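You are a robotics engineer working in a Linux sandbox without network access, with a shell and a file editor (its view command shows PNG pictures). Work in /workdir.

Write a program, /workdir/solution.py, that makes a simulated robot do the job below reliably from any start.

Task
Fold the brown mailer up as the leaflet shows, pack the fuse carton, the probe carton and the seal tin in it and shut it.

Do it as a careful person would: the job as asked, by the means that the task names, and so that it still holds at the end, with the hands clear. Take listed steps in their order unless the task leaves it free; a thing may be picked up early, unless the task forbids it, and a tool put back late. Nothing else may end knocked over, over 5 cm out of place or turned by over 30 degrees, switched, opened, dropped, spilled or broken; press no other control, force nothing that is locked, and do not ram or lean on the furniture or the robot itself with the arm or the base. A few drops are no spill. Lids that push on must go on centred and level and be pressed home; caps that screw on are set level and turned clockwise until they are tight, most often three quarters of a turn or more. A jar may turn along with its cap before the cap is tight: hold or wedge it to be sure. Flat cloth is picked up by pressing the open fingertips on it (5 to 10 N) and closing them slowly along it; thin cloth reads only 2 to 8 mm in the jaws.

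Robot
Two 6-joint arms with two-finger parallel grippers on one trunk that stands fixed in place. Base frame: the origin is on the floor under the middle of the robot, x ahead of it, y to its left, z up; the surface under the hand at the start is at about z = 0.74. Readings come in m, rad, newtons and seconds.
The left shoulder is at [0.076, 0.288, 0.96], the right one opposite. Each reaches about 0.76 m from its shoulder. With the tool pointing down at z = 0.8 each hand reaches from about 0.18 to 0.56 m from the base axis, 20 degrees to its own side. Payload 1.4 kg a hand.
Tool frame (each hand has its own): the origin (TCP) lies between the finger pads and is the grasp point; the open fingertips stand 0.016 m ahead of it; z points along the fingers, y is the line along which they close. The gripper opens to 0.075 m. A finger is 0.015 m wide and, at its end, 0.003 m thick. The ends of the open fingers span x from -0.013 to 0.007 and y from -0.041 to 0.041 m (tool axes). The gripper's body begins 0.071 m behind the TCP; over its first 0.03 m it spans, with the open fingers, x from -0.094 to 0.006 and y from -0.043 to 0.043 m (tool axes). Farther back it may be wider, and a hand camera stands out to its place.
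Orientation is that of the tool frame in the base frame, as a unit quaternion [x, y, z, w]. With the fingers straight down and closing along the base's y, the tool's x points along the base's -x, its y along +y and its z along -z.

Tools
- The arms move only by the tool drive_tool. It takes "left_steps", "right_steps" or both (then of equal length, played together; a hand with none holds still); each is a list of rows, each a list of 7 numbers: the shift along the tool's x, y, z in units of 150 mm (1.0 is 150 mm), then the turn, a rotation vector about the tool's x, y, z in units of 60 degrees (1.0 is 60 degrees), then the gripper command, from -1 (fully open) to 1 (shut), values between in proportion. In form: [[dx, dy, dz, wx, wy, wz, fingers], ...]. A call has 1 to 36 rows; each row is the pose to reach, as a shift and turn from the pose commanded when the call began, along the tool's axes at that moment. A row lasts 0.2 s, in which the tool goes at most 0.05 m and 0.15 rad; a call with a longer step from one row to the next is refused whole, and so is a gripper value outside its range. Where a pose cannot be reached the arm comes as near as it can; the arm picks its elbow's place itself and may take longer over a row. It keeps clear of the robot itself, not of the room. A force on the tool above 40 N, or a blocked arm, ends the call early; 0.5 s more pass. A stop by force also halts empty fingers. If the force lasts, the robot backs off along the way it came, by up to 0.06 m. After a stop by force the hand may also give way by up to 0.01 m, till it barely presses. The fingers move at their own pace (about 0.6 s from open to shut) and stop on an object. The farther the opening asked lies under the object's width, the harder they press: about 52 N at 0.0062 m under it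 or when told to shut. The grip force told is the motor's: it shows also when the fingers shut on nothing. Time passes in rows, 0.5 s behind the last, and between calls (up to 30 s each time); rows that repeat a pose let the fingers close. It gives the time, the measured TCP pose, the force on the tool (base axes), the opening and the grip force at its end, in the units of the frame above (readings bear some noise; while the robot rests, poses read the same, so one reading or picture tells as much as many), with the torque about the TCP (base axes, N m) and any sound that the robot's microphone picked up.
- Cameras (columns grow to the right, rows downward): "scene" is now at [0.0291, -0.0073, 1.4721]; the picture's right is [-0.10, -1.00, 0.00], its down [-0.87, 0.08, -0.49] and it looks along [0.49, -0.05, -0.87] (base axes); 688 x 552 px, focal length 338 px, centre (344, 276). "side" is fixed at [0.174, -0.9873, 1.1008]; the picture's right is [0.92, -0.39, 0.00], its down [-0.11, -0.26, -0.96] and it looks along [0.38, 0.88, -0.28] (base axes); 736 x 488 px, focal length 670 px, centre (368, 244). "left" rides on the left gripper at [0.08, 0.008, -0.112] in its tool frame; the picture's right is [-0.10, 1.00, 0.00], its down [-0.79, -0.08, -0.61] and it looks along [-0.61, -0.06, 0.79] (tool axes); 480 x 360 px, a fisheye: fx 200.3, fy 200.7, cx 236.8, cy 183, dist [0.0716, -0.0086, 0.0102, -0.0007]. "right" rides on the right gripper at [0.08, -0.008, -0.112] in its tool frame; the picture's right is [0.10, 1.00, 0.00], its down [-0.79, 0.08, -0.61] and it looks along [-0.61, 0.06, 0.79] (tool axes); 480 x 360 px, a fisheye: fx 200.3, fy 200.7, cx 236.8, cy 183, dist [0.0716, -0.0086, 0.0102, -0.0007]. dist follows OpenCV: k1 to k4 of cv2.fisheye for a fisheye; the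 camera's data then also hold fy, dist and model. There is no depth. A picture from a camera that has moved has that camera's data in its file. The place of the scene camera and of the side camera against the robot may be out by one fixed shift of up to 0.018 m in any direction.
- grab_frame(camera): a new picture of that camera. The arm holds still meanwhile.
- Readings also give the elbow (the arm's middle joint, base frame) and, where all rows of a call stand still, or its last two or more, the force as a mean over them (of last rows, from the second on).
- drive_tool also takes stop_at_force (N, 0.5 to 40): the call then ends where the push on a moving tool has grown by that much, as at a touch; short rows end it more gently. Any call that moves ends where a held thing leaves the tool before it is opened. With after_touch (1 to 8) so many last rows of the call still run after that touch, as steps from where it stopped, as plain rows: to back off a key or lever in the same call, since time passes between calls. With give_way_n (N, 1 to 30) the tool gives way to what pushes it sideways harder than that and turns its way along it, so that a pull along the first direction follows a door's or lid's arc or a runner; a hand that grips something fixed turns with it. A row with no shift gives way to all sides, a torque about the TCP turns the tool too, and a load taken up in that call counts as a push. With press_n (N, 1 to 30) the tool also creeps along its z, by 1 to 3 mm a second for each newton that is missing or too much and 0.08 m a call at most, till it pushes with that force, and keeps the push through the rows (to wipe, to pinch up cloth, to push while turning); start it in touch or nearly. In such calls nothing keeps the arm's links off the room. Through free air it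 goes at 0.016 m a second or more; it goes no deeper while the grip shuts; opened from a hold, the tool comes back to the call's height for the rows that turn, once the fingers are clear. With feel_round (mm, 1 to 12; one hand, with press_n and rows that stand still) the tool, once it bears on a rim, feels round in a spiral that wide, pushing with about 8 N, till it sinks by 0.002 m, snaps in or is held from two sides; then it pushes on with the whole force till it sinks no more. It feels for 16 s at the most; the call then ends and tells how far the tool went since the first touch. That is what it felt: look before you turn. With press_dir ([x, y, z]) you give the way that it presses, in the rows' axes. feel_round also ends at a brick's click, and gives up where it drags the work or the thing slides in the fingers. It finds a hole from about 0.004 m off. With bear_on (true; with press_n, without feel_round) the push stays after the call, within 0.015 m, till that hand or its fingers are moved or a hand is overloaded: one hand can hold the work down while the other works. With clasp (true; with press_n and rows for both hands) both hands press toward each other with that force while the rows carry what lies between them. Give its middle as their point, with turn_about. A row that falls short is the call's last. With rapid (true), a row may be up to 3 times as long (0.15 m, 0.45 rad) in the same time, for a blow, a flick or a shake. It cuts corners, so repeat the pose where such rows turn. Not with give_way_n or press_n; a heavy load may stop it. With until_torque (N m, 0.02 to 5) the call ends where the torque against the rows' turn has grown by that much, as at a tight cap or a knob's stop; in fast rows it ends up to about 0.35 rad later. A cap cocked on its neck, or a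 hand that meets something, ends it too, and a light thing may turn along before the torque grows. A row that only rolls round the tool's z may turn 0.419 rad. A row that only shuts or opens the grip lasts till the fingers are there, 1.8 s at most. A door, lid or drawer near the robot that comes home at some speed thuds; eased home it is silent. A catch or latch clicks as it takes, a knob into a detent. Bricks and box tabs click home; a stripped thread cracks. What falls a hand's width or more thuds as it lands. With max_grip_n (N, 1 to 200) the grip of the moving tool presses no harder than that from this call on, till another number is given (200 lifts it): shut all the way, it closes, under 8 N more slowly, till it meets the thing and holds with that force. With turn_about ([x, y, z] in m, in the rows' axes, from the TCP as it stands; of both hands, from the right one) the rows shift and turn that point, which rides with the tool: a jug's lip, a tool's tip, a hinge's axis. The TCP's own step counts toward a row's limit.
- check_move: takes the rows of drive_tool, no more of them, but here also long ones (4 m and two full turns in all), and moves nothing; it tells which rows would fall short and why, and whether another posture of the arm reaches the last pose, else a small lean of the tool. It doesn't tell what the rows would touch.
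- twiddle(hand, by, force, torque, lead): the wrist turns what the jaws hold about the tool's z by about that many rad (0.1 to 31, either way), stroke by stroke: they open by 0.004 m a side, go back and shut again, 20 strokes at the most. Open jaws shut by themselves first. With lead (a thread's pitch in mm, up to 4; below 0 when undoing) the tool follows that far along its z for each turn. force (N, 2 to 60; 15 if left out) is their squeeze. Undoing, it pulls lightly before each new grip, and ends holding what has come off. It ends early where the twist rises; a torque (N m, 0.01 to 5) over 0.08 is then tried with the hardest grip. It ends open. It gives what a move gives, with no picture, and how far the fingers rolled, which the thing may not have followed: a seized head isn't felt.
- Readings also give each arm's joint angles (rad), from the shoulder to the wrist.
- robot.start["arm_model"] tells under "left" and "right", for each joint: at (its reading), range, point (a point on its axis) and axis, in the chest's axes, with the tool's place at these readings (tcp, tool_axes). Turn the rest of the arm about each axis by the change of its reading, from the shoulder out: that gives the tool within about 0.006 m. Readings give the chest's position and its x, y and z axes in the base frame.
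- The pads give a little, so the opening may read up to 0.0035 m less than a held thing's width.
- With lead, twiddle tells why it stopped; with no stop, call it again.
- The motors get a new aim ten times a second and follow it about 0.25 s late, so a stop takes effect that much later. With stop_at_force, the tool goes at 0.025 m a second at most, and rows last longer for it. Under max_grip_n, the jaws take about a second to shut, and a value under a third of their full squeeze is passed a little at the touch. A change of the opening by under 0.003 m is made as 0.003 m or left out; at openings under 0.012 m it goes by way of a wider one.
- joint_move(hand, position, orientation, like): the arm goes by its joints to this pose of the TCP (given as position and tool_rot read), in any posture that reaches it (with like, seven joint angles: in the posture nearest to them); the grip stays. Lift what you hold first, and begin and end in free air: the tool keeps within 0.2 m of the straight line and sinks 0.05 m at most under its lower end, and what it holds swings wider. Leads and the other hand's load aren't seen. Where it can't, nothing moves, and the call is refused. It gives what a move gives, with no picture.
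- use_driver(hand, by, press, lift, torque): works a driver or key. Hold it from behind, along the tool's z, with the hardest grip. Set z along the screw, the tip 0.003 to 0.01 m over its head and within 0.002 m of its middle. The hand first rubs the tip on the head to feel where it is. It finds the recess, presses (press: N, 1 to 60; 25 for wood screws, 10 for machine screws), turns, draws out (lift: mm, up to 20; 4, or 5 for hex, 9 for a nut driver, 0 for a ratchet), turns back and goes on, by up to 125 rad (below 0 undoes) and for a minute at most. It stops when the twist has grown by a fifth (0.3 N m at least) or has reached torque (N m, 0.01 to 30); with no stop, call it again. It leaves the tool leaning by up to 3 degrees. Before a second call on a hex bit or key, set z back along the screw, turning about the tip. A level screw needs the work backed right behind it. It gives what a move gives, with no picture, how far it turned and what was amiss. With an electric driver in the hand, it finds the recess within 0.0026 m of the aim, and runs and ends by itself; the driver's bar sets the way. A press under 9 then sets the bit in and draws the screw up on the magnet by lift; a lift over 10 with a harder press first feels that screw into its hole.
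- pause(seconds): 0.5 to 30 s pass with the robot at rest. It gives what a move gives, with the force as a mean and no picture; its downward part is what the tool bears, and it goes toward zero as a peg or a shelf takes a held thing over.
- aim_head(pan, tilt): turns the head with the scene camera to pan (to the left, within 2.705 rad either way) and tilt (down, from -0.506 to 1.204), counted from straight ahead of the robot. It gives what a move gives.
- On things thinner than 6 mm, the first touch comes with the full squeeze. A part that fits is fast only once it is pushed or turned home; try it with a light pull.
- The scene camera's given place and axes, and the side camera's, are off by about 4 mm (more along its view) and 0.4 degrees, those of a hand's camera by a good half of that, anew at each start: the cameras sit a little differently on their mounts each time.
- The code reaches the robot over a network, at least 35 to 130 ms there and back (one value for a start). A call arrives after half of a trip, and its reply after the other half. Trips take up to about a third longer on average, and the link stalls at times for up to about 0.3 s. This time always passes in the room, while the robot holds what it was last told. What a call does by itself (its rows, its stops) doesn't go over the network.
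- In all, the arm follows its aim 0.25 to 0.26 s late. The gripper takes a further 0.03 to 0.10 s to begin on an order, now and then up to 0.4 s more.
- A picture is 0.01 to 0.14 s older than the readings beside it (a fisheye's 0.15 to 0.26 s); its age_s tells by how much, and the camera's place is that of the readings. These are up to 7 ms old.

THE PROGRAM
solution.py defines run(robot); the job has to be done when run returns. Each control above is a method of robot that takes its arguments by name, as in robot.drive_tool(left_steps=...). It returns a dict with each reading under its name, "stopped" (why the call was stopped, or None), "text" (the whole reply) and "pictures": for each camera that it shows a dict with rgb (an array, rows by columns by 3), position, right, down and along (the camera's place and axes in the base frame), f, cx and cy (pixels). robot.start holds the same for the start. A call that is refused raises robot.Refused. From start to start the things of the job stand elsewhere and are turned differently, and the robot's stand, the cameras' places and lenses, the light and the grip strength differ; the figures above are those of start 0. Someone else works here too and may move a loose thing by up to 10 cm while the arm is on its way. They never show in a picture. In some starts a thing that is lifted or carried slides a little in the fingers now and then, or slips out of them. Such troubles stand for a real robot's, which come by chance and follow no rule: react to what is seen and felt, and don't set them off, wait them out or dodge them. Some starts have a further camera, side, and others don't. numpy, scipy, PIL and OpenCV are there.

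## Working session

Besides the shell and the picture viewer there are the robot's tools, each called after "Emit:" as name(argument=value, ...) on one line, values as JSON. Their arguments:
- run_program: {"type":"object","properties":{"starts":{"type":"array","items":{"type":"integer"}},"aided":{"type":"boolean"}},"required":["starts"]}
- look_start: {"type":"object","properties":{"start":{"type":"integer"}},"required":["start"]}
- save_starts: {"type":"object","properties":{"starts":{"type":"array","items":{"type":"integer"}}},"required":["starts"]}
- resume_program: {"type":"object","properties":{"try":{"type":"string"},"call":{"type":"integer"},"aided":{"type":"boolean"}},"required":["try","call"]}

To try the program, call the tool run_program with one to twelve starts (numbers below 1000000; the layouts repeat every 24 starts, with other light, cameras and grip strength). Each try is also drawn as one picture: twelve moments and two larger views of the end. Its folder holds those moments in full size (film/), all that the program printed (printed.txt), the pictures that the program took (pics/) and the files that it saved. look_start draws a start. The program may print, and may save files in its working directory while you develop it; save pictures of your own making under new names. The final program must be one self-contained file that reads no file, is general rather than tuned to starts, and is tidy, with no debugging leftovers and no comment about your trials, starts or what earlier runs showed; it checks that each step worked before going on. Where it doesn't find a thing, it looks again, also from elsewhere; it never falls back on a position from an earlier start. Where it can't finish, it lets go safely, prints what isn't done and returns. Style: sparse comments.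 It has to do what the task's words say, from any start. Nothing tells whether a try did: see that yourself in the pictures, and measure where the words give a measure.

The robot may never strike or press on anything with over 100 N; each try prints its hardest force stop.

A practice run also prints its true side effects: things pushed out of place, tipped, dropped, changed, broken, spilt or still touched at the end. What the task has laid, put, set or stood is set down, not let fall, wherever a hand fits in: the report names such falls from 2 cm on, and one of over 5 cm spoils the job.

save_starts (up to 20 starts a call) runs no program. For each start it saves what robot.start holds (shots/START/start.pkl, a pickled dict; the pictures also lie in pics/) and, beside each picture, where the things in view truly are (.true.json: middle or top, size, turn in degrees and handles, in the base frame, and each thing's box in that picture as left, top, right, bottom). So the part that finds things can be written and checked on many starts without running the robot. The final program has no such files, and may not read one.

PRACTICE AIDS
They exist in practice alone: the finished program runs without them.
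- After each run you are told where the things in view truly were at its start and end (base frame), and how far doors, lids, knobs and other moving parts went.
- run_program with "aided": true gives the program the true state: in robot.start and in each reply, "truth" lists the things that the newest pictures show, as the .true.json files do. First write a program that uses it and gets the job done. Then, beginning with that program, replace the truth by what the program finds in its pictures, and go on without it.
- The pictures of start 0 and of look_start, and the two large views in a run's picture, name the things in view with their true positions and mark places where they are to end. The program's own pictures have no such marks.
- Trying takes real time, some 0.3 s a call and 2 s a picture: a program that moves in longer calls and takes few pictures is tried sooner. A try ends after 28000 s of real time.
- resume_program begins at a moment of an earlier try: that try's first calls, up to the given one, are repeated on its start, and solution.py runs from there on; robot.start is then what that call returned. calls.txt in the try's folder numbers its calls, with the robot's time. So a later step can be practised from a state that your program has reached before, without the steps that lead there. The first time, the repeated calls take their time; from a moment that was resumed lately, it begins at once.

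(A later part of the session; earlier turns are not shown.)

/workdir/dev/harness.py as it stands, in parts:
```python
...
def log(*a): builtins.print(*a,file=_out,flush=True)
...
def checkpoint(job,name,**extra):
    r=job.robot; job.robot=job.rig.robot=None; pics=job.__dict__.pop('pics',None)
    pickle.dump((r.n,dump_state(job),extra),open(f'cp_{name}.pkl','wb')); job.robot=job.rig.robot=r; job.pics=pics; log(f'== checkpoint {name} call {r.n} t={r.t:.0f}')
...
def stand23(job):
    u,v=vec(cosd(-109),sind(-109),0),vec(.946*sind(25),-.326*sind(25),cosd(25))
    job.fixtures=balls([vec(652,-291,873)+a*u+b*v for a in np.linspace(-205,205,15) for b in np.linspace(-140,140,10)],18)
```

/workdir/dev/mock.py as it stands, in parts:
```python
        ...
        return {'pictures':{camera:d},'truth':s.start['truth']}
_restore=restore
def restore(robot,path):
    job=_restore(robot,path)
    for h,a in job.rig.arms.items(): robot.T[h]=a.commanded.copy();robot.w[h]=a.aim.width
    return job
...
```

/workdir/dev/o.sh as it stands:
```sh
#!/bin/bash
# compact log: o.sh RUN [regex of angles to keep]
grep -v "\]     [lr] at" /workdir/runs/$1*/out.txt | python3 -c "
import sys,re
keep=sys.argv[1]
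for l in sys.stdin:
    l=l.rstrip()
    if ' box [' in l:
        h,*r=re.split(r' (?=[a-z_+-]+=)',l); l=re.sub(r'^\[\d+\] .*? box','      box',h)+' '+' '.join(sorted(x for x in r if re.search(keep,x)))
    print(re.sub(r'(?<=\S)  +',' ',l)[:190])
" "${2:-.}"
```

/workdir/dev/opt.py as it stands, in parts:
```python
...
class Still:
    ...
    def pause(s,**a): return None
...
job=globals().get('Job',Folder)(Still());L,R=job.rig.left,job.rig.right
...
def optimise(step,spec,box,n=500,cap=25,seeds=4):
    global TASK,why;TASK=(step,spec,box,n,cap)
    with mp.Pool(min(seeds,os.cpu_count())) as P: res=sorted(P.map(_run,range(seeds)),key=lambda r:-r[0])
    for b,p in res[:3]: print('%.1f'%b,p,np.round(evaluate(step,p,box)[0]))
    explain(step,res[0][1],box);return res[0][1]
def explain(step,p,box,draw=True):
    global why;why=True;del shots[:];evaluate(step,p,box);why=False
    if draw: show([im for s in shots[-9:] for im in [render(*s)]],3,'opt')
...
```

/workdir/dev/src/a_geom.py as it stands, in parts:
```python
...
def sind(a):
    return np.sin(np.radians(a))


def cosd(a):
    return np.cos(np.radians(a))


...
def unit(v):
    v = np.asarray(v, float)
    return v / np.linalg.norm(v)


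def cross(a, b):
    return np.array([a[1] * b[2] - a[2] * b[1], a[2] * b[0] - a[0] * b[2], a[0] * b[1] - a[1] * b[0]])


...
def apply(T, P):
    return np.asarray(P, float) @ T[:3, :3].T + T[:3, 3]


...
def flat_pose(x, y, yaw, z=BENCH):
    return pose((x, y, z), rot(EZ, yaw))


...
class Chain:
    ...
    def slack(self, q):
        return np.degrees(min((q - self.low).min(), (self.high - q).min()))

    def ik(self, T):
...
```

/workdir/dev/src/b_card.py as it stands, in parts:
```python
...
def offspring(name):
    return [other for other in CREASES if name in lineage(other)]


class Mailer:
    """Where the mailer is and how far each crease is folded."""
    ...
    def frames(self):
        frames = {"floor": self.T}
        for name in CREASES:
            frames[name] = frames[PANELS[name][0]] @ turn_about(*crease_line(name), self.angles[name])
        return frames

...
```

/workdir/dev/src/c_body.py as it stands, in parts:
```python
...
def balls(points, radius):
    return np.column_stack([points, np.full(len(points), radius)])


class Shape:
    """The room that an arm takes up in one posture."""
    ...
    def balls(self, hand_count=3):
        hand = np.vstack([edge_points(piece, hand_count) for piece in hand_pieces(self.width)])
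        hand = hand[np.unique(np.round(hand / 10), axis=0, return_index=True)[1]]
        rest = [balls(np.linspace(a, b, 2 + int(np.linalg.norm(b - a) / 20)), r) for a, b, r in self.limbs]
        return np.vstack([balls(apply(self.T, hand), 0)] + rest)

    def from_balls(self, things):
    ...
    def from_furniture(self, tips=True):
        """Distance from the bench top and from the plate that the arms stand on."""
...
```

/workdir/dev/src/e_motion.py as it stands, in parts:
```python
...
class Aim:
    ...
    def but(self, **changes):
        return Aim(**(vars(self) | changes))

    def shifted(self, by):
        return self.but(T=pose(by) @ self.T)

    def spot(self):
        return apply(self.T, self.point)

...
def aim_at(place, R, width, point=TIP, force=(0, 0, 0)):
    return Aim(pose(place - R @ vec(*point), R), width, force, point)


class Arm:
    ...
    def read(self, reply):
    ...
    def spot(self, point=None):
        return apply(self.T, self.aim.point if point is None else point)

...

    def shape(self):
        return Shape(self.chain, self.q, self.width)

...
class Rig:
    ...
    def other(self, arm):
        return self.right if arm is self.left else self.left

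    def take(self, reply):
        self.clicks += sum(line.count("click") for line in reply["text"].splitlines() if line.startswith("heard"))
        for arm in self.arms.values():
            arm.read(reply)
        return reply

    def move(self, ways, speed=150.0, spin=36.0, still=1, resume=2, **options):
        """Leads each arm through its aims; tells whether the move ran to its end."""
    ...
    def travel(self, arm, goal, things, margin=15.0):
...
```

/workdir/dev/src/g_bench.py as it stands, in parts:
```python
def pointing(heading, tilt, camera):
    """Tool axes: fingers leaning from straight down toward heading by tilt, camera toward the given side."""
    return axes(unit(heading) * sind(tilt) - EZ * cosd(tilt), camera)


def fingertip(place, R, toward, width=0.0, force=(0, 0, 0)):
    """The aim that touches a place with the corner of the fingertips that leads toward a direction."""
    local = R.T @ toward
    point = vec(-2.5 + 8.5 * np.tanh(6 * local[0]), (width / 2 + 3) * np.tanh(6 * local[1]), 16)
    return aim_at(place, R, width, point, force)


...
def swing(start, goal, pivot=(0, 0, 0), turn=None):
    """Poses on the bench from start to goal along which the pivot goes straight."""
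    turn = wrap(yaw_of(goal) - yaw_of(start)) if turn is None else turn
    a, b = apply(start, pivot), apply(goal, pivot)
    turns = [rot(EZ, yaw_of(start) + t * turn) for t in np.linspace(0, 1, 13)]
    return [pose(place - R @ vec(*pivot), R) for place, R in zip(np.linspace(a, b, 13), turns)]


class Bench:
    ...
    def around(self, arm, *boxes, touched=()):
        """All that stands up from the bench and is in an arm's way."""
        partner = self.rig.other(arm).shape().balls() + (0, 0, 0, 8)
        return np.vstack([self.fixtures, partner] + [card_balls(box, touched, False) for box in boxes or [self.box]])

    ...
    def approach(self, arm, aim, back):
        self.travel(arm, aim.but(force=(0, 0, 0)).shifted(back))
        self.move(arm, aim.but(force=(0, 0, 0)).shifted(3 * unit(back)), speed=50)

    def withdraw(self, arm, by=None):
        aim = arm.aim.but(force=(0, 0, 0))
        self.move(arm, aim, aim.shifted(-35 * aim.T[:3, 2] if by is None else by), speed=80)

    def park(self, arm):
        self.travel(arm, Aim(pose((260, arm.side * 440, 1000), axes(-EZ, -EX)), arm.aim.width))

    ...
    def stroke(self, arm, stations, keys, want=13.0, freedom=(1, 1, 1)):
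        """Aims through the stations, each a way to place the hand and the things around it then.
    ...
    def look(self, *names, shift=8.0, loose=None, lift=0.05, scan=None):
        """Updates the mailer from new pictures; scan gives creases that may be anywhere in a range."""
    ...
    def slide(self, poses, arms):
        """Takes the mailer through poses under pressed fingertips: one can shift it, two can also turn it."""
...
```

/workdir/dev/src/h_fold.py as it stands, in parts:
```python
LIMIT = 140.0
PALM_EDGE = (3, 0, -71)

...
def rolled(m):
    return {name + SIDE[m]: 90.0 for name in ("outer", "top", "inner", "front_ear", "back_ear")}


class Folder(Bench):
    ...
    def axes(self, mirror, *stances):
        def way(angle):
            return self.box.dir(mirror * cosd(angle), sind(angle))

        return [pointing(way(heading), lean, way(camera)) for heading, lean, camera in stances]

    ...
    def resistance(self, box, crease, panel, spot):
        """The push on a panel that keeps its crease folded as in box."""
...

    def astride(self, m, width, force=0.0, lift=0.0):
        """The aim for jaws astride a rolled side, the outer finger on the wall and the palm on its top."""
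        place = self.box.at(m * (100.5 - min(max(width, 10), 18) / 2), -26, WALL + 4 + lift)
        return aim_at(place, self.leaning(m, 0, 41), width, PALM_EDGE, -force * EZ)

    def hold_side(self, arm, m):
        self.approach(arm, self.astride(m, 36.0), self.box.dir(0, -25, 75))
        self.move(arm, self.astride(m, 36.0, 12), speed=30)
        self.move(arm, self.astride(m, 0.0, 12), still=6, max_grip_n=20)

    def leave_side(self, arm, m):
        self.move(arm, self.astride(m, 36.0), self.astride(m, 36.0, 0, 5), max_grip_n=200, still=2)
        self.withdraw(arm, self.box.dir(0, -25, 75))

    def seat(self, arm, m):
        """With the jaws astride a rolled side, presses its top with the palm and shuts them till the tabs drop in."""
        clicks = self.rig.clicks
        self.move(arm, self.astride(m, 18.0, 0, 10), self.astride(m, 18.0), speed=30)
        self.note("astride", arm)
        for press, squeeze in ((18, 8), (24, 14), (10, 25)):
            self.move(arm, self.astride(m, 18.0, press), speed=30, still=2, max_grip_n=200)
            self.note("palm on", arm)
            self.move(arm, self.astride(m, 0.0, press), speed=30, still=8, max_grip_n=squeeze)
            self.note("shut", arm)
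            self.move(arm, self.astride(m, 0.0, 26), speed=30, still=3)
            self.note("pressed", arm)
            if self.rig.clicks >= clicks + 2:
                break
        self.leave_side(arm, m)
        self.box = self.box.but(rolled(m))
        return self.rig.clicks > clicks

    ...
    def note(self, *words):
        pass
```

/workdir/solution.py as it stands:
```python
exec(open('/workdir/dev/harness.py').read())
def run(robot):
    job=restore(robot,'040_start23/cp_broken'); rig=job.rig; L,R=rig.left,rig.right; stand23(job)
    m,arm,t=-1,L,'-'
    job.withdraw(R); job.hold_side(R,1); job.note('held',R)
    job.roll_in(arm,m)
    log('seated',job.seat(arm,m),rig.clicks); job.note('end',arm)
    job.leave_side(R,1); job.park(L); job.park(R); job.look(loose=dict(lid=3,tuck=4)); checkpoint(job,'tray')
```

```bash
cd /workdir/dev
cat src/b_card.py; sed -n 1,70p src/a_geom.py
```

```text
# The mailer's frame: origin under the middle of its floor, x toward its right wall, y toward its lid.
HALF = 1.5
FLOOR_X, FLOOR_Y, WALL = 98.4, 61.5, 68.0
EAR_X, LID_X, LID_Y, TUCK_Y = 95.0, 87.0, 129.4, 249.1
TOP_X, INNER_X, EDGE_X, TUCK_END = 166.4, 173.2, 240.2, 313.0
SIDE = {1: "+", -1: "-"}


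def both_sides(half):
    return half + [(-x, y) for x, y in half[::-1]]


def make_panels():
    """name: (parent, point on the crease, outward direction, outline)"""
    notch = [(10, -129.3), (8.7, -124.3), (5, -120.6), (1, -119.4)]
    tuck = [(83, TUCK_Y), (83, 295), (81, 303), (76, 309.5), (67, TUCK_END)]
    panels = {
        "floor": (None, (0, 0), (0, 0), both_sides([(FLOOR_X, -FLOOR_Y), (FLOOR_X, FLOOR_Y)])),
        "front": ("floor", (0, -FLOOR_Y), (0, -1), both_sides([(EAR_X, -FLOOR_Y), (EAR_X, -129.3)] + notch)),
        "back": ("floor", (0, FLOOR_Y), (0, 1), both_sides([(EAR_X, FLOOR_Y), (EAR_X, LID_Y)])),
        "lid": ("back", (0, LID_Y), (0, 1), both_sides([(LID_X, LID_Y), (LID_X, TUCK_Y)])),
        "tuck": ("lid", (0, TUCK_Y), (0, 1), both_sides(tuck)),
    }
    ear = [(EAR_X, 64.5), (149, 64.5), (153, 68), (153, 113), (131, 125.5), (EAR_X, 128)]
    wing = [(LID_X, 132), (100, 136), (115, 145), (135, 166), (147, 187), (147, 225), (LID_X, 244)]
    outer = [(FLOOR_X, -62.5), (TOP_X, -62.5), (TOP_X, 62.5), (FLOOR_X, 62.5)]
    top = [(TOP_X, -58.5), (INNER_X, -58.5), (INNER_X, 58.5), (TOP_X, 58.5)]
    inner = [(INNER_X, 58.5), (EDGE_X, 56), (EDGE_X, 44), (242.7, 43), (242.7, 21), (EDGE_X, 20)]
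    inner = inner + [(x, -y) for x, y in inner[::-1]]
    for s, tag in ((1, "+"), (-1, "-")):
        for name, parent, x, outline in (
            ("front_ear", "front", EAR_X, [(x, -y) for x, y in ear]),
            ("back_ear", "back", EAR_X, ear),
            ("wing", "lid", LID_X, wing),
            ("outer", "floor", FLOOR_X, outer),
            ("top", "outer" + tag, TOP_X, top),
            ("inner", "top" + tag, INNER_X, inner),
        ):
            panels[name + tag] = (parent, (s * x, 0), (s, 0), [(s * u, v) for u, v in outline])
    return panels


PANELS = make_panels()
CREASES = [name for name in PANELS if name != "floor"]


def crease_line(name):
    _, point, out, _ = PANELS[name]
    return vec(*point, HALF), cross(vec(*out, 0), EZ)


def crease_length(name):
    return np.ptp(np.array(PANELS[name][3]) @ crease_line(name)[1][:2])


def lineage(name):
    return [] if name == "floor" else lineage(PANELS[name][0]) + [name]


def offspring(name):
    return [other for other in CREASES if name in lineage(other)]


class Mailer:
    """Where the mailer is and how far each crease is folded."""

    def __init__(self, T, angles=None):
        self.T = T.copy()
        self.angles = dict.fromkeys(CREASES, 0.0) | (angles or {})

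    def but(self, angles=None, T=None):
        return Mailer(self.T if T is None else T, self.angles | (angles or {}))

    def frames(self):
        frames = {"floor": self.T}
        for name in CREASES:
            frames[name] = frames[PANELS[name][0]] @ turn_about(*crease_line(name), self.angles[name])
        return frames

    def at(self, x, y, z=0.0):
        return apply(self.T, (x, y, z))

    def on(self, panel, x, y, z=0.0):
        """Where a point of the flat blank is now."""
        return apply(self.frames()[panel], (x, y, z))

    def dir(self, x, y, z=0.0):
        return self.T[:3, :3] @ vec(x, y, z)


def make_rims(step):
    """Points along each panel's rim with their tangents and outward normals, in the flat blank."""
    rims = {}
    for name, (_, _, _, outline) in PANELS.items():
        outline = np.array(outline, float)
        if cv2.contourArea(outline.astype(np.float32), True) < 0:
            outline = outline[::-1]
        rows = []
        for a, b in zip(outline, np.roll(outline, -1, axis=0)):
            length = np.linalg.norm(b - a)
            n, t = int(round(length / step)), (b - a) / length
            rows += [[*(a + (b - a) * (i + 0.5) / n), HALF, *t, 0, t[1], -t[0], 0] for i in range(n)]
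        ring = resample(outline, 12)
        rims[name] = (np.array(rows), np.column_stack([ring, np.full(len(ring), HALF)]))
    return rims


RIMS = make_rims(5.0)
import re
from functools import partial
from itertools import product

import cv2
import numpy as np
from scipy.linalg import block_diag
from scipy.spatial import ConvexHull
from scipy.spatial.transform import Rotation

# Lengths are in mm, angles in degrees (joint angles in rad), forces in N.
BENCH = 740.0
HANDS = ("left", "right")
EX, EY, EZ = np.eye(3)


def sind(a):
    return np.sin(np.radians(a))


def cosd(a):
    return np.cos(np.radians(a))


def wrap(a, period=360.0):
    return (a + period / 2) % period - period / 2


def vec(*v):
    return np.array(v, float)


def unit(v):
    v = np.asarray(v, float)
    return v / np.linalg.norm(v)


def cross(a, b):
    return np.array([a[1] * b[2] - a[2] * b[1], a[2] * b[0] - a[0] * b[2], a[0] * b[1] - a[1] * b[0]])


def expm(v):
    return cv2.Rodrigues(np.asarray(v, float))[0]


def logm(R):
    v = vec(R[2, 1] - R[1, 2], R[0, 2] - R[2, 0], R[1, 0] - R[0, 1]) / 2
    s, c = np.linalg.norm(v), (np.trace(R) - 1) / 2
    if s < 1e-4:
        return v if c > 0 else Rotation.from_matrix(R).as_rotvec()
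    return v * np.arctan2(s, c) / s


def rot(axis, angle):
    return expm(unit(axis) * np.radians(angle))


def pose(p=(0, 0, 0), R=None):
    T = np.eye(4)
    T[:3, 3] = p
    if R is not None:
        T[:3, :3] = R
    return T


def inv(T):
    return pose(-T[:3, :3].T @ T[:3, 3], T[:3, :3].T)


def apply(T, P):
```

```bash
cd /workdir/dev; python3 - <<'E'
s=open('src/h_fold.py').read()
s=s.replace('PALM_EDGE = (3, 0, -71)','PALM_EDGE = (3, 0, -58)')
a=s.index('    def astride'); b=s.index('    def seat')
new='''    def astride(self, arm, wall, width, force=0.0, lift=0.0):
        """The aim for jaws astride the front wall (0) or a rolled side (1 or -1), with the palm on its top."""
        if wall:
            place, heading = (wall * (100.5 - np.clip(width, 10, 18) / 2), -22), (0, 1)
        else:
            place, heading = (-arm.side * 55, -FLOOR_Y), (arm.side, 0)
        way = self.box.dir(*heading)
        return aim_at(self.box.at(*place, WALL + 4 + lift), pointing(way, 38, -way), width, PALM_EDGE, -force * EZ)

    def hold_wall(self, arm, wall):
        above = self.astride(arm, wall, 36.0)
        self.approach(arm, above, 55 * EZ - 30 * above.T[:3, 2])
        self.move(arm, self.astride(arm, wall, 0.0, 0, 3), still=5, max_grip_n=6)
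        self.move(arm, self.astride(arm, wall, 0.0, 13), speed=30, still=2, max_grip_n=25)

    def leave_wall(self, arm, wall):
        here = Aim(arm.T, 0.0, point=PALM_EDGE)
        self.move(arm, here, here.shifted(4 * EZ).but(width=36.0), max_grip_n=200, still=2)
        self.withdraw(arm, 55 * EZ - 30 * here.T[:3, 2])

'''
s=s[:a]+new+s[b:]
s=s.replace('self.astride(m,','self.astride(arm, m,').replace('self.leave_side(arm, m)','self.leave_wall(arm, m)')
open('src/h_fold.py','w').write(s)
E
cat > src/j_close.py <<'E'


class Closer(Folder):
    """The ways of folding the lid's flaps and shutting it."""

    def fold_wing(self, arm, m, keys):
        """Folds a wing nearly onto the lid, so that it springs back to a right angle."""
        wing, angles = "wing" + SIDE[m], np.linspace(self.box.angles["wing" + SIDE[m]] - 10, 163, 14)
        stations = []
        for a in angles:
            box = self.box.but({wing: a, "lid": self.box.angles["lid"] + np.interp(a, (0, 25, 90, 150), (0, 10, 3, -3))})
            F, force = box.frames()[wing], self.resistance(box, wing, wing, (m * 132, 190))
            stations.append((partial(fingertip, apply(F, (m * 132, 190, 0)), toward=F[:3, 2], force=force),
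                             self.around(arm, box, touched=[wing])))
        way = self.stroke(arm, stations, keys)
        self.approach(arm, way[0], 30 * unit(unit(way[0].spot() - way[1].spot()) - way[0].T[:3, 2]))
        self.move(arm, *way[:4], speed=50)
        self.note("wing broken", arm)
        self.move(arm, *way[4:8], speed=50)
        self.note("wing square", arm)
        self.move(arm, *way[8:], way[-1].but(force=1.2 * way[-1].force), speed=50)
        self.rig.take(self.robot.pause(seconds=8.0))
        self.note("wing creased", arm)
        back = [aim.but(force=aim.force * max(a - 95, 0) / 70) for aim, a in zip(way, angles) if a > 65]
        self.move(arm, *back[::-1], speed=80)
        self.box = self.box.but({wing: 93})
        self.withdraw(arm)

    def fold_tuck(self, arm, keys):
        """Presses the tuck flap's edge toward the lid's crease, which folds the flap and leaves the lid standing."""
        x, start, stations = -arm.side * 25, self.box.angles["tuck"], []
        for a in np.linspace(start, 106, 10):
            box = self.box.but({"tuck": a})
            place = box.on("tuck", x, TUCK_END - 1)
            force = min(4.5, 2 + (a - start) / 6) * unit(box.on("lid", x, LID_Y) - place)
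            stations.append((partial(fingertip, place, toward=-EZ, force=force), self.around(arm, box, touched=["tuck"])))
        way = self.stroke(arm, stations, keys, freedom=(1, 0.2, 0.2))
        self.approach(arm, way[0], 25 * EZ)
        self.move(arm, *way[:4], speed=40)
        self.note("tuck bent", arm)
        self.move(arm, *way[4:], speed=40, still=5)
        self.note("tuck creased", arm)
        self.move(arm, *[aim.but(force=aim.force * share) for aim, share in zip(way[:4:-1], (1, 0.6, 0.3, 0, 0))], speed=50)
        self.box = self.box.but({"tuck": 60})
        self.withdraw(arm, 45 * EZ)

    def lower_lid(self, arm, keys, end, force=0.0):
        """Presses on the corner between lid and tuck flap, steeply enough that the mailer doesn't slide."""
        x, start, stations = -arm.side * 15, self.box.angles["lid"], []
        for a in np.linspace(start, end, 10):
            box = self.box.but({"lid": a})
            place = box.on("lid", x, TUCK_Y) + 9 * max(cosd(a + box.angles["tuck"]), 0) * EZ
            lean = np.interp(a, (20, 70), (15, 0))
            push = min(6, (90 + 8 * min(a - start, 20)) / (120 * sind(a + lean)))
            stations.append((partial(fingertip, place, toward=-EZ, force=push * box.dir(0, -sind(lean), -cosd(lean))),
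                             self.around(arm, box, touched=offspring("lid"))))
        way = self.stroke(arm, stations, keys, freedom=(1, 0.3, 0.3))
        self.approach(arm, way[0], 25 * EZ)
        self.move(arm, *way[:4], speed=40)
        self.note("lid going", arm)
        self.move(arm, *way[4:], way[-1].but(force=way[-1].force - force * EZ), speed=40, still=5)
        self.note("lid down", arm)
        self.box = self.box.but({"lid": 0.6 * end})
        self.move(arm, *[aim.but(force=(0, 0, 0)) for aim in way[:3:-1]], speed=50)
        self.withdraw(arm, 40 * EZ)

    def back_up(self, arm, keys):
        """Stands the fingertips on the bench behind the back wall."""
        place, forward = self.box.at(0, FLOOR_Y + 3, 0), self.box.dir(0, -1)
        aim, = self.stroke(arm, [(lambda R: fingertip(place + 45 * EZ, R, forward), self.around(arm, touched=["back"]))], keys)
        self.approach(arm, aim, 30 * unit(-forward - aim.T[:3, 2]))
        self.move(arm, aim, speed=30)

    def tuck_in(self, arm, keys):
        """Pushes the tuck flap in past a right angle and draws it down behind the front wall."""
        lid, tuck = self.box.angles["lid"], self.box.angles["tuck"]
        course = [(lid, tuck - 10)] + [(lid + t * (42 - lid), tuck + t * (111 - tuck)) for t in np.linspace(0, 1, 6)]
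        course += [(a, 111) for a in (48, 54, 60, 65)]
        stations, braces = [], []
        for a, b in course:
            box = self.box.but({"lid": a, "tuck": b})
            F, place = box.frames()["tuck"], box.on("tuck", -arm.side * 10, TUCK_Y + 38)
            levers = [cross(box.dir(1, 0), place - box.on(name, 0, y, HALF)) for name, y in (("lid", LID_Y), ("tuck", TUCK_Y))]
            moments = 5 * (a - lid) + 60 * (a > lid), 5 * max(b - tuck, 0) + 40 * (b > tuck)
            force = np.linalg.lstsq(np.array(levers), moments, None)[0]
            stations.append((partial(fingertip, place, toward=F[:3, 2], force=force), self.around(arm, box, touched=["tuck"])))
        way = self.stroke(arm, stations, keys, want=6)
        self.approach(arm, way[0], 25 * unit(way[0].spot() - way[1].spot()))
        backer = self.rig.other(arm)
        braces = [backer.aim.but(force=-aim.force * (1, 1, 0)) for aim in way]
        for part, tag in ((slice(0, 4), "tuck going"), (slice(4, 7), "tuck square"), (slice(7, 9), "tuck at wall"), (slice(9, 11), "tuck in")):
            self.rig.move({arm: way[part], backer: braces[part]}, speed=30, still=2)
            self.note(tag, arm)
        off = way[-1].but(force=(0, 0, 0))
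        self.rig.move({arm: [off, off.shifted(self.box.dir(0, -30, 10))], backer: braces[:1] * 2}, speed=40)
        self.box = self.box.but({"lid": 65, "tuck": 101})
E
cat > src/z_job.py <<'E'


class Job(Closer):
    pass
E
cat > o_close.py <<'E'
exec(open('/workdir/dev/opt.py').read())
exec(open('/workdir/dev/harness.py').read().split("_out=open")[1].split("def stand23")[1].join(["def stand23",""]))
tray={'back':90,'lid':0,'tuck':18,'front':90}|rolled(1)|rolled(-1)
box=Mailer(flat_pose(448,0,-90),tray)
stand23(job)
def wing(keys):
    job.hold_wall(L,0)
    job.fold_wing(R,1,job.axes(1,*keys))
if 'w' in sys.argv[1]:
    optimise(wing,dict(keys=(((185,60,-90),(165,60,-90),(135,60,-60)),((15,15,30),)*3,.3)),box,250,cap=22,seeds=2)
box=box.but({'wing+':93,'wing-':93})
def tuck(keys):
    job.hold_wall(L,0)
    job.fold_tuck(R,job.axes(1,*keys))
if 't' in sys.argv[1]: explain(tuck,dict(keys=((180,45,-90),)),box,False)
box=box.but({'tuck':60})
def lid(keys): job.lower_lid(R,job.axes(1,*keys),78)
if 't' in sys.argv[1]: explain(lid,dict(keys=((180,45,-90),)),box,False)
box=box.but({'lid':45})
def tin(back,keys):
    job.back_up(L,job.axes(1,back))
    job.tuck_in(R,job.axes(1,*keys))
if 'i' in sys.argv[1]:
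    optimise(tin,dict(back=((-15,55,180),(15,15,40),.3),keys=(((120,45,-60),(120,65,-60)),((20,15,60),)*2,.3)),box,250,cap=15,seeds=2)
E
grep -n "import" env.py | head -3; OMP_NUM_THREADS=1 timeout 500 python3 o_close.py wti
```

```text
1:import sys,glob,pickle,json,os,time
12.9 {'keys': [[175, 59, -109], [166, 65, -84], [129, 79, -78]]} [12.]
10.4 {'keys': [[171, 78, -88], [132, 62, -57], [144, 80, -36]]} [12.]
   right [12 14 16 17 17 17 17 17 16 16 17 17 16 12] worst: joint 3 48 furn 94 partner 12 fixt 202
   right [14 14 15 15 15  9  8 15 13  5] worst: joint 3 125 furn 207 partner 19 fixt 159
   right [17 17 16 15 15 15 15 15 15 15] worst: joint 3 133 furn 200 partner 447 fixt 167
5.8 {'back': [-9, 68, 288], 'keys': [[119, 46, -66], [125, 63, -25]]} [7. 7.]
2.6 {'back': [-15, 61, 179], 'keys': [[110, 48, -60], [119, 64, -33]]} [1. 7.]
   left [7] worst: joint 4 62 furn 23 partner 493 fixt 171
   right [17 17 17 17 18 16 16 15 17 14  7] worst: joint 2 94 furn 35 partner 97 fixt 300
```

```bash
cd /workdir/dev; sed -i 's|self.around(arm, touched=\["back"\])|self.around(arm, touched=["back", "lid"])|' src/j_close.py
cat > /workdir/solution.py <<'E'
exec(open('/workdir/dev/harness.py').read())
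def run(robot):
    job=restore(robot,'042_start23/cp_tray'); rig=job.rig; L,R=rig.left,rig.right; stand23(job)
    job.box=job.box.but({'front':89,'back':89})
    for m,arm,o in((1,R,L),(-1,L,R)):
        job.hold_wall(o,0); job.note('held',o)
        job.fold_wing(arm,m,job.axes(m,(175,59,-105),(166,65,-84),(132,75,-78))); job.note('wing left',arm)
        if m==1:
            job.park(R); job.leave_wall(L,0); job.park(L); job.look(loose={'lid':6,'tuck':4,'wing+':10})
    job.look('scene','left',loose={'lid':6,'tuck':4,'wing+':10,'wing-':10}); checkpoint(job,'wings')
    job.fold_tuck(L,job.axes(-1,(180,45,-90))); job.note('tuck left',L)
    job.leave_wall(R,0); job.park(R); job.look('scene','left',loose={'lid':8,'tuck':15}); checkpoint(job,'tuck')
    job.lower_lid(L,job.axes(-1,(180,45,-90)),76); job.note('lid left',L)
    job.look('scene','left',loose={'lid':15,'tuck':8}); checkpoint(job,'lowered')
E
DOG=200 timeout 220 python3 mock.py 23
```

```text
Traceback (most recent call last):
  File "/workdir/dev/mock.py", line 44, in <module>
    t=time.time();run(Mock(int(sys.argv[1])));print(''.join([l[:170].rstrip()+chr(10) for l in open('out.txt') if l[0]!='[' and 'stopped' not in l][-25:]),'cpu',time.time()-t)
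                  ~~~^^^^^^^^^^^^^^^^^^^^^^^^
  File "solution.py", line 7, in run
    def __init__(s,n):
        ^^^^^^^^^^^^^^
  File "/workdir/dev/src/j_close.py", line 16, in fold_wing
    self.approach(arm, way[0], 30 * unit(unit(way[0].spot() - way[1].spot()) - way[0].T[:3, 2]))
    ~~~~~~~~~~~~~^^^^^^^^^^^^^^^^^^^^^^^^^^^^^^^^^^^^^^^^^^^^^^^^^^^^^^^^^^^^^^^^^^^^^^^^^^^^^^^
  File "/workdir/dev/src/g_bench.py", line 56, in approach
    self.travel(arm, aim.but(force=(0, 0, 0)).shifted(back))
    ~~~~~~~~~~~^^^^^^^^^^^^^^^^^^^^^^^^^^^^^^^^^^^^^^^^^^^^^
  File "/workdir/dev/src/g_bench.py", line 53, in travel
    self.rig.travel(arm, goal, self.obstacles(), margin)
    ~~~~~~~~~~~~~~~^^^^^^^^^^^^^^^^^^^^^^^^^^^^^^^^^^^^^
  File "/workdir/dev/src/e_motion.py", line 303, in travel
    raise Failed(f"the {arm.name} arm finds no free way")
Failed: the right arm finds no free way
```

```bash
cd /workdir/dev; python3 - <<'E'
s=open('mock.py').read()
s=s.replace("_restore=restore\n","""def _true_q(arm):
    q=arm.chain.ik(arm.aim.T) if hasattr(arm,'aim') else None
    return arm.read_q if q is None else q
Arm.q=property(_true_q)
_restore=restore
""")
open('mock.py','w').write(s)
E
DOG=200 timeout 220 python3 mock.py 23 2>&1 | tail -12
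```

```text
  File "/workdir/dev/src/j_close.py", line 16, in fold_wing
    self.approach(arm, way[0], 30 * unit(unit(way[0].spot() - way[1].spot()) - way[0].T[:3, 2]))
    ~~~~~~~~~~~~~^^^^^^^^^^^^^^^^^^^^^^^^^^^^^^^^^^^^^^^^^^^^^^^^^^^^^^^^^^^^^^^^^^^^^^^^^^^^^^^
  File "/workdir/dev/src/g_bench.py", line 56, in approach
    self.travel(arm, aim.but(force=(0, 0, 0)).shifted(back))
    ~~~~~~~~~~~^^^^^^^^^^^^^^^^^^^^^^^^^^^^^^^^^^^^^^^^^^^^^
  File "/workdir/dev/src/g_bench.py", line 53, in travel
    self.rig.travel(arm, goal, self.obstacles(), margin)
    ~~~~~~~~~~~~~~~^^^^^^^^^^^^^^^^^^^^^^^^^^^^^^^^^^^^^
  File "/workdir/dev/src/e_motion.py", line 303, in travel
    raise Failed(f"the {arm.name} arm finds no free way")
Failed: the right arm finds no free way
```

```bash
cd /workdir/dev; cat >> harness.py <<'E'
_travel=Rig.travel
def _logged_travel(rig,arm,goal,things,margin=15.):
    try: return _travel(rig,arm,goal,things,margin)
    except Failed:
        for tag,aim in(('from',arm.aim),('to',goal)):
            q=arm.chain.ik(aim.T)
            if q is None: log('   travel',tag,'no ik',aim.T[:3,3]); continue
            S=Shape(arm.chain,q,aim.width);log('   travel',tag,aim.T[:3,3],np.degrees(q).round(),'slack %.0f furn %.0f things %.0f partner %.0f'%(arm.chain.slack(q),S.from_furniture(),S.from_balls(things),S.from_balls(rig.other(arm).shape().balls())))
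        raise
Rig.travel=_logged_travel
E
DOG=200 timeout 220 python3 mock.py 23 2>&1 | tail -1; grep -v '^\[' /tmp/mock/out.txt; sed -n 118,177p src/a_geom.py
```

```text
Failed: the right arm finds no free way
   stroke right room 12 bend 11 [(175, 59, -105), (166, 65, -84), (132, 75, -78)]
   travel from [ 260. -440. 1000.] [-30.   2.  98.  80.  90. -30.] slack 8 furn 133 things 270 partner 366
   travel to no ik [ 545.5 -159.5  894.5]
    def __init__(self, model, chest):
        chest = np.array(chest)
        self.at = np.array(model["at"])[self.USED]
        self.points = (np.array(model["point"])[self.USED] + chest) * 1000
        self.axes = np.array([unit(model["axis"][i]) for i in self.USED])
        self.low, self.high = np.array(model["range"])[self.USED].T
        R = Rotation.from_matrix(np.array(model["tool_axes"]).T).as_matrix()
        self.tool = pose((np.array(model["tcp"]) + chest) * 1000, R)
        self.side = -np.sign(self.axes[0, 2])

    def links(self, q):
        R, t = np.eye(3), np.zeros(3)
        points, dirs = np.empty((6, 3)), np.empty((6, 3))
        for i in range(6):
            a, p = R @ self.axes[i], R @ self.points[i] + t
            points[i], dirs[i] = p, a
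            Q = expm(a * (q[i] - self.at[i]))
            R, t = Q @ R, Q @ (t - p) + p
        return pose(t, R) @ self.tool, points, dirs

    def fk(self, q):
        return self.links(q)[0]

    def jacobian(self, q, point=(0, 0, 0)):
        """The tool's pose and the Jacobian of a point given in the tool's frame."""
        T, points, dirs = self.links(q)
        return T, np.vstack([cross(dirs.T, (apply(T, point) - points).T), dirs.T])

    def rough_ik(self, T):
        """Closed-form joint angles for the nominal arm, or None beyond its reach."""
        wrist = apply(T, self.WRIST) - self.points[0]
        pan = np.arctan2(wrist[1], wrist[0])
        out, normal = vec(np.cos(pan), np.sin(pan), 0), vec(-np.sin(pan), np.cos(pan), 0)
        z = T[:3, 2]
        pitch = np.arctan2(z @ out, z[2]) % (2 * np.pi)
        r = wrist @ out - 20 - 74 * np.sin(pitch)
        h = wrist[2] - 41 - 74 * np.cos(pitch)
        upper, fore = 264.0, 252.2
        c = (r * r + h * h - upper ** 2 - fore ** 2) / (2 * upper * fore)
        if abs(c) > 0.985:
            return None
        bend = np.arccos(c)
        lean = np.arctan2(r, h) - np.arctan2(fore * np.sin(bend), upper + fore * c)
        yaw_axis = out * -np.cos(pitch) + EZ * np.sin(pitch)
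        roll = np.arctan2(T[:3, 1] @ yaw_axis, -T[:3, 0] @ yaw_axis)
        return vec(-self.side * pan, lean, bend + 0.2402, pitch - lean - bend - 0.2402,
                   np.pi / 2 + self.side * np.arcsin(np.clip(z @ normal, -1, 1)), -self.side * roll)

    def slack(self, q):
        return np.degrees(min((q - self.low).min(), (self.high - q).min()))

    def ik(self, T):
        q = self.rough_ik(T)
        if q is None:
            return None
        now, J = self.jacobian(q)
        e = np.r_[T[:3, 3] - now[:3, 3], logm(T[:3, :3] @ now[:3, :3].T)]
        scale = vec(1, 1, 1, 200, 200, 200)
        J = J * scale[:, None]
        return q + J.T @ np.linalg.solve(J @ J.T + 30 * np.eye(6), e * scale)
```

```bash
cd /workdir/dev; python3 - <<'E'
s=open('src/g_bench.py').read()
s=s.replace('''        self.travel(arm, aim.but(force=(0, 0, 0)).shifted(back))
''','''        back = next((share * back for share in (1, 0.7, 0.4) if arm.reaches(aim.shifted(share * back))), back)
        self.travel(arm, aim.but(force=(0, 0, 0)).shifted(back))
''')
s=s.replace('''        self.move(arm, aim, aim.shifted(-35 * aim.T[:3, 2] if by is None else by), speed=80)
''','''        by = -35 * aim.T[:3, 2] if by is None else by
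        self.move(arm, aim, *[end for end in (aim.shifted(t * by) for t in (0.3, 0.65, 1)) if arm.reaches(end)], speed=80)
''')
open('src/g_bench.py','w').write(s)
s=open('src/e_motion.py').read()
s=s.replace('''    def shape(self):
''','''    def reaches(self, aim):
        q = self.chain.ik(aim.T)
        return q is not None and self.chain.slack(q) > 1

    def shape(self):
''')
open('src/e_motion.py','w').write(s)
s=open('src/h_fold.py').read()
a=s.index('    def hold_wall'); b=s.index('    def leave_wall')
s=s[:a]+'''    def hold_wall(self, arm, wall, goal=None):
        """Takes a wall in the jaws, slides the mailer to a pose if one is given, and presses it on the bench."""
        above = self.astride(arm, wall, 36.0)
        self.approach(arm, above, 55 * EZ - 30 * above.T[:3, 2])
        self.move(arm, self.astride(arm, wall, 0.0, 0, 3), still=5, max_grip_n=25)
        if goal is not None:
            way = []
            for T in swing(self.box.T, goal):
                self.box = self.box.but(T=T)
                way.append(self.astride(arm, wall, 0.0, 0, 3))
            self.move(arm, *way, speed=70)
        self.move(arm, self.astride(arm, wall, 0.0, 13), speed=30, still=2)

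'''+s[b:]
open('src/h_fold.py','w').write(s)
E
sed -i "s|job.hold_wall(o,0); job.note('held',o)|job.hold_wall(o,0,flat_pose(405,0,-90) if m==1 else None); job.note('held',o); job.look('scene',o.name)|" ../solution.py
DOG=200 timeout 220 python3 mock.py 23 2>&1 | tail -12
```

```text
   stroke right room 13 bend 14 [(175, 59, -105), (166, 65, -84), (132, 75, -78)]
   stroke left room 13 bend 11 [(5, 59, -75), (14, 65, -96), (48, 75, -102)]
== checkpoint wings call 386 t=83
   stroke left room 8 bend 9 [(0, 45, -90)]
== checkpoint tuck call 400 t=106
== checkpoint lowered call 411 t=121
 cpu 6.228859186172485
```

Emit:
resume_program(try="042_start23", call=340, aided=true)

```text
start 23: the program ran to its end; ended at 865 s after 71 calls; force stops 0; side effects: none; picture: runs/043_start23/film.png
truly, at the start (base frame, m): brown mailer middle [0.431, 0.051, 0.741], turned 2.0 degrees; fuse carton middle [0.232, 0.382, 0.748], turned 14.0 degrees; brown mailer inside top [0.431, 0.055, 0.743], turned 2.0 degrees; probe carton middle [0.26, 0.316, 0.75], turned -177.0 degrees; seal tin middle [0.248, -0.416, 0.748], turned -86.0 degrees; brown mailer left front ear middle [0.311, -0.047, 0.741], turned to -0.0 degrees (shut 90.0, open 0.0); brown mailer left lid wing middle [0.313, 0.237, 0.741], turned to 0.0 degrees (shut 90.0, open 0.0); brown mailer left back ear middle [0.305, 0.141, 0.741], turned to 0.0 degrees (shut 90.0, open 0.0); brown mailer left wall top middle [0.261, 0.046, 0.741], turned to 0.0 degrees (shut 90.0, open 0.0); brown mailer left inner wall middle [0.224, 0.045, 0.741], turned to 0.0 degrees (shut 90.0, open 0.0); brown mailer left outer wall middle [0.298, 0.047, 0.741], turned to 0.0 degrees (shut 90.0, open 0.0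); brown mailer lid middle [0.425, 0.24, 0.741], turned to -0.0 degrees (shut 90.0, open 0.0); brown mailer front wall middle [0.433, -0.045, 0.741], turned to 0.0 degrees (shut 90.0, open 0.0); brown mailer back wall middle [0.428, 0.146, 0.741], turned to -0.0 degrees (shut 90.0, open 0.0); brown mailer tuck flap middle [0.423, 0.33, 0.741], turned to -0.0 degrees (shut 90.0, open 0.0); brown mailer right lid wing middle [0.538, 0.244, 0.741], turned to 0.0 degrees (shut 90.0, open 0.0)
truly, at the end (base frame, m): brown mailer middle [0.407, -0.001, 0.741], turned -90.0 degrees; fuse carton middle [0.232, 0.382, 0.748], turned 14.0 degrees; brown mailer inside top [0.411, -0.001, 0.743], turned -90.0 degrees; probe carton middle [0.26, 0.316, 0.75], turned -177.0 degrees; seal tin middle [0.248, -0.416, 0.748], turned -86.0 degrees; brown mailer tuck flap middle [0.356, -0.001, 0.892], turned to 58.3 degrees (shut 90.0, open 0.0); brown mailer lid middle [0.427, -0.001, 0.854], turned to 41.5 degrees (shut 90.0, open 0.0); brown mailer left lid wing middle [0.408, 0.083, 0.837], turned to 97.0 degrees (shut 90.0, open 0.0); brown mailer right lid wing middle [0.408, -0.086, 0.837], turned to 94.4 degrees (shut 90.0, open 0.0); brown mailer left wall top middle [0.407, 0.094, 0.809], turned to 92.4 degrees (shut 90.0, open 0.0); brown mailer right wall top middle [0.407, -0.096, 0.809], turned to 93.1 degrees (shut 90.0, open 0.0); brown mailer back wall middle [0.468, -0.001, 0.776], turned to 91.1 degrees (shut 90.0, open 0.0); brown mailer left inner wall middle [0.407, 0.091, 0.776], turned to 87.0 degrees (shut 90.0, open 0.0); brown mailer front wall middle [0.346, -0.001, 0.775], turned to 90.2 degrees (shut 90.0, open 0.0); brown mailer left outer wall middle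 [0.407, 0.098, 0.776], turned to 89.6 degrees (shut 90.0, open 0.0); brown mailer left front ear middle [0.373, 0.094, 0.774], turned to 89.6 degrees (shut 90.0, open 0.0)
truly, parts that move: brown mailer left front ear turns from 90 (shut) to 0 (open) degrees: -0 at the start, -0 to 91 on the way, 89.6 at the end; brown mailer left lid wing turns from 90 (shut) to 0 (open) degrees: 0 at the start, 0 to 162.8 on the way, 97 at the end; brown mailer left back ear turns from 90 (shut) to 0 (open) degrees: 0 at the start, 0 to 90 on the way, 89.5 at the end; brown mailer left wall top turns from 90 (shut) to 0 (open) degrees: 0 at the start, 0 to 92.8 on the way, 92.4 at the end; brown mailer left inner wall turns from 90 (shut) to 0 (open) degrees: 0 at the start, 0 to 106.6 on the way, 87 at the end; brown mailer left outer wall turns from 90 (shut) to 0 (open) degrees: 0 at the start, 0 to 90.3 on the way, 89.6 at the end; brown mailer lid turns from 90 (shut) to 0 (open) degrees: -0 at the start, -6.8 to 75.3 on the way, 41.5 at the end; brown mailer front wall turns from 90 (shut) to 0 (open) degrees: 0 at the start, 0 to 91.1 on the way, 90.2 at the end
```

```bash
cd /workdir; dev/o.sh 043 '(wing.|lid|tuck)'
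```

```text
[345] held l at [-54.4 -61.7 73.5] off [ 0.6 -0.2 1.5] push [ 0.1 0.3 -14.1] felt [ 2.2 1.3 -15.2] w 2.4
      box [411, 0, 742] -91.0 0 
[348] fit m=0.89 n=199 [405.9 -1.4 740. ] -88.6 | true [411, 0, 742] -91.0
   stroke right room 13 bend 14 [(175, 59, -105), (166, 65, -84), (132, 75, -78)]
[351] wing broken r at [125.5 34.8 126.1] off [-1.2 2.9 0.5] push [ 0.1 -2.7 0.2] felt [-0.8 -3.7 -0.3] w 0.0
      box [411, 0, 743] -91.0 1 lid=6 wing+=20
[353] wing square r at [ 92.1 14.5 127.5] off [-1.8 0.2 0.5] push [-2.3 -0.7 0.5] felt [-2.9 -2.9 0.4] w 0.0
      box [411, 0, 743] -91.0 1 lid=4 wing+=75
[356] wing creased r at [ 50.1 63. 138.4] off [ 5.7 11.7 7.7] push [-1.1 2.8 0.2] felt [-0.7 1.3 0.2] w 0.0
      box [411, 0, 741] -91.0 0 lid=-7 tuck=16 wing+=159
[359] wing left r at [134.3 8.4 143.6] off [0.6 1. 1.2] push [-0.2 -0.3 -0.4] felt [1.1 0.7 0.6] w 0.0
      box [411, 0, 742] -91.0 0 lid=-2 wing+=94
[365] fit m=0.99 n=204 [406.7 1. 740. ] -89.7 | true [411, 0, 741] -91.0 lid=-1~1(nan) tuck=16~2(nan) wing+=95~1(94)
[369] held r at [ 55.6 -60.9 72.7] off [0.6 0.6 0.7] push [ -0.2 -0. -14.2] felt [ -2.6 0.6 -16.6] w 2.4
      box [410, -1, 742] -91.0 0 lid=-1 wing+=94
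[372] fit m=0.94 n=191 [406.1 3.5 740. ] -90.0 | true [410, -1, 742] -91.0
   stroke left room 12 bend 10 [(5, 59, -75), (14, 65, -96), (48, 75, -102)]
[375] wing broken l at [-126.5 34.6 127.6] off [0.2 1. 1. ] push [ 0.7 -2.2 -0.5] felt [ 1.8 -3.3 0.1] w 0.0
      box [410, 0, 742] -91.0 1 lid=7 wing-=22
[377] wing square l at [-91.5 14.2 128.9] off [ 2.4 -1.9 0.6] push [ 2.3 -0.7 -0.3] felt [ 1.5 -0.7 0.2] w 0.0
      box [410, 0, 742] -91.0 1 lid=3 wing-=79
[380] wing creased l at [-49.4 65.3 139.4] off [-5. 12.2 8.4] push [-0.1 1.6 1. ] felt [ 0.6 1.1 -0.7] w 0.0
      box [410, 0, 741] -91.0 0 lid=-7 tuck=16 wing-=163
[383] wing left l at [-133.4 10.9 144.9] off [0.3 0.5 0.7] push [0.3 0.8 0. ] felt [0.5 0.3 1.2] w 0.0
      box [410, 0, 742] -91.0 0 wing+=94 wing-=97
[386] fit m=0.94 n=340 [406.4 2.6 740. ] -89.8 | true [410, 0, 742] -91.0 lid=-2~0(nan) tuck=18~1(nan) wing+=92~9(94) wing-=99~1(97)
== checkpoint wings call 386 t=824
   stroke left room 10 bend 9 [(0, 45, -90)]
[389] tuck bent l at [-26. 24. 238.7] off [-1. -0.7 4.1] push [ 0.5 1. -5.3] felt [ 0.5 -0.3 -6.4] w 0.0
      box [410, 0, 741] -91.0 0 tuck=38 wing-=97
   ![391] the right forearm leant on something, up to 6 N
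[391] tuck creased l at [-27.1 8.7 170.1] off [-2.1 2.2 -5.7] push [-0.2 1.4 -3.5] felt [-0.1 1.4 -3. ] w 0.0
      box [410, 0, 741] -91.0 0 lid=-3 tuck=110 wing-=97
[394] tuck left l at [-26.4 11.5 262.3] off [-1.3 -0.4 -0.2] push [ 0.2 -0.1 -0.1] felt [0.3 1.1 0.8] w 0.0
      box [410, 0, 741] -91.0 0 tuck=90 wing-=97
[400] fit m=0.96 n=523 [408.2 0.7 740. ] -89.2 | true [413, -2, 741] -90.0 lid=-1~0(-1) tuck=59~1(58)
== checkpoint tuck call 400 t=849
[403] lid going l at [-14.9 15.2 180.4] off [ 0.1 -1.3 -0.4] push [-0.3 -0.9 -3.3] felt [-1.4 -3.8 -3.4] w 0.0
      box [407, -1, 741] -90.0 0 lid=23 tuck=58 wing+=94 wing-=97
[405] lid down l at [-15.3 -54.3 99.9] off [-0.3 -1.8 -1.9] push [-0.3 0.1 -1.9] felt [-0.1 -0.4 -2.1] w 0.0
      box [407, 0, 742] -90.0 0 lid=75 tuck=58 wing+=94 wing-=97
[408] lid left l at [-14.6 0.2 212.4] off [ 0.4 -0.3 0.7] push [ 0.2 0.1 -0.6] felt [-0.9 -0.7 1.1] w 0.0
      box [407, -1, 741] -90.0 0 lid=42 tuck=58 wing+=94 wing-=97
[411] fit m=0.97 n=442 [402.1 1.4 740. ] -88.7 | true [407, -1, 741] -90.0 lid=43~0(42) tuck=56~1(58)
== checkpoint lowered call 411 t=865
```

```bash
cd /workdir/dev
cat >> src/j_close.py <<'E'

    def press_shut(self, arm, keys, force):
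        x, stations = -arm.side * 15, []
        for a in np.linspace(self.box.angles["lid"] - 5, 90, 5):
            box = self.box.but({"lid": a, "tuck": 90 + 0.5 * (90 - a)})
            stations.append((partial(fingertip, box.on("lid", x, TUCK_Y - 18), toward=-EZ, force=-2 * EZ),
                             self.around(arm, box, touched=offspring("lid") + ["front"])))
        way = self.stroke(arm, stations, keys)
        self.approach(arm, way[0], 30 * EZ)
        self.move(arm, *way, speed=30)
        self.note("lid low", arm)
        self.move(arm, way[-1].but(force=-force * EZ), speed=30, still=10)
        self.note("lid pressed", arm)
        self.box = box
        self.withdraw(arm, 45 * EZ)
E
cat > /workdir/solution.py <<'E'
exec(open('/workdir/dev/harness.py').read())
def run(robot):
    job=restore(robot,'043_start23/cp_lowered'); rig=job.rig; L,R=rig.left,rig.right; stand23(job)
    job.back_up(L,job.axes(1,(-15,52,180))); job.note('backed',L)
    job.tuck_in(R,job.axes(1,(119,46,-66),(125,63,-25))); job.note('left',R)
    job.withdraw(L); job.park(L)
    job.look('scene','right',loose={'lid':10,'tuck':8}); checkpoint(job,'tucked')
    job.press_shut(R,job.axes(1,(140,35,-40)),10); job.note('left',R)
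    job.park(R); job.robot.pause(seconds=20); job.look('scene',loose={'lid':10})
E
DOG=200 timeout 220 python3 mock.py 23 2>&1 | tail -12
```

```text
== checkpoint tucked call 431 t=27
 cpu 1.5540428161621094
```

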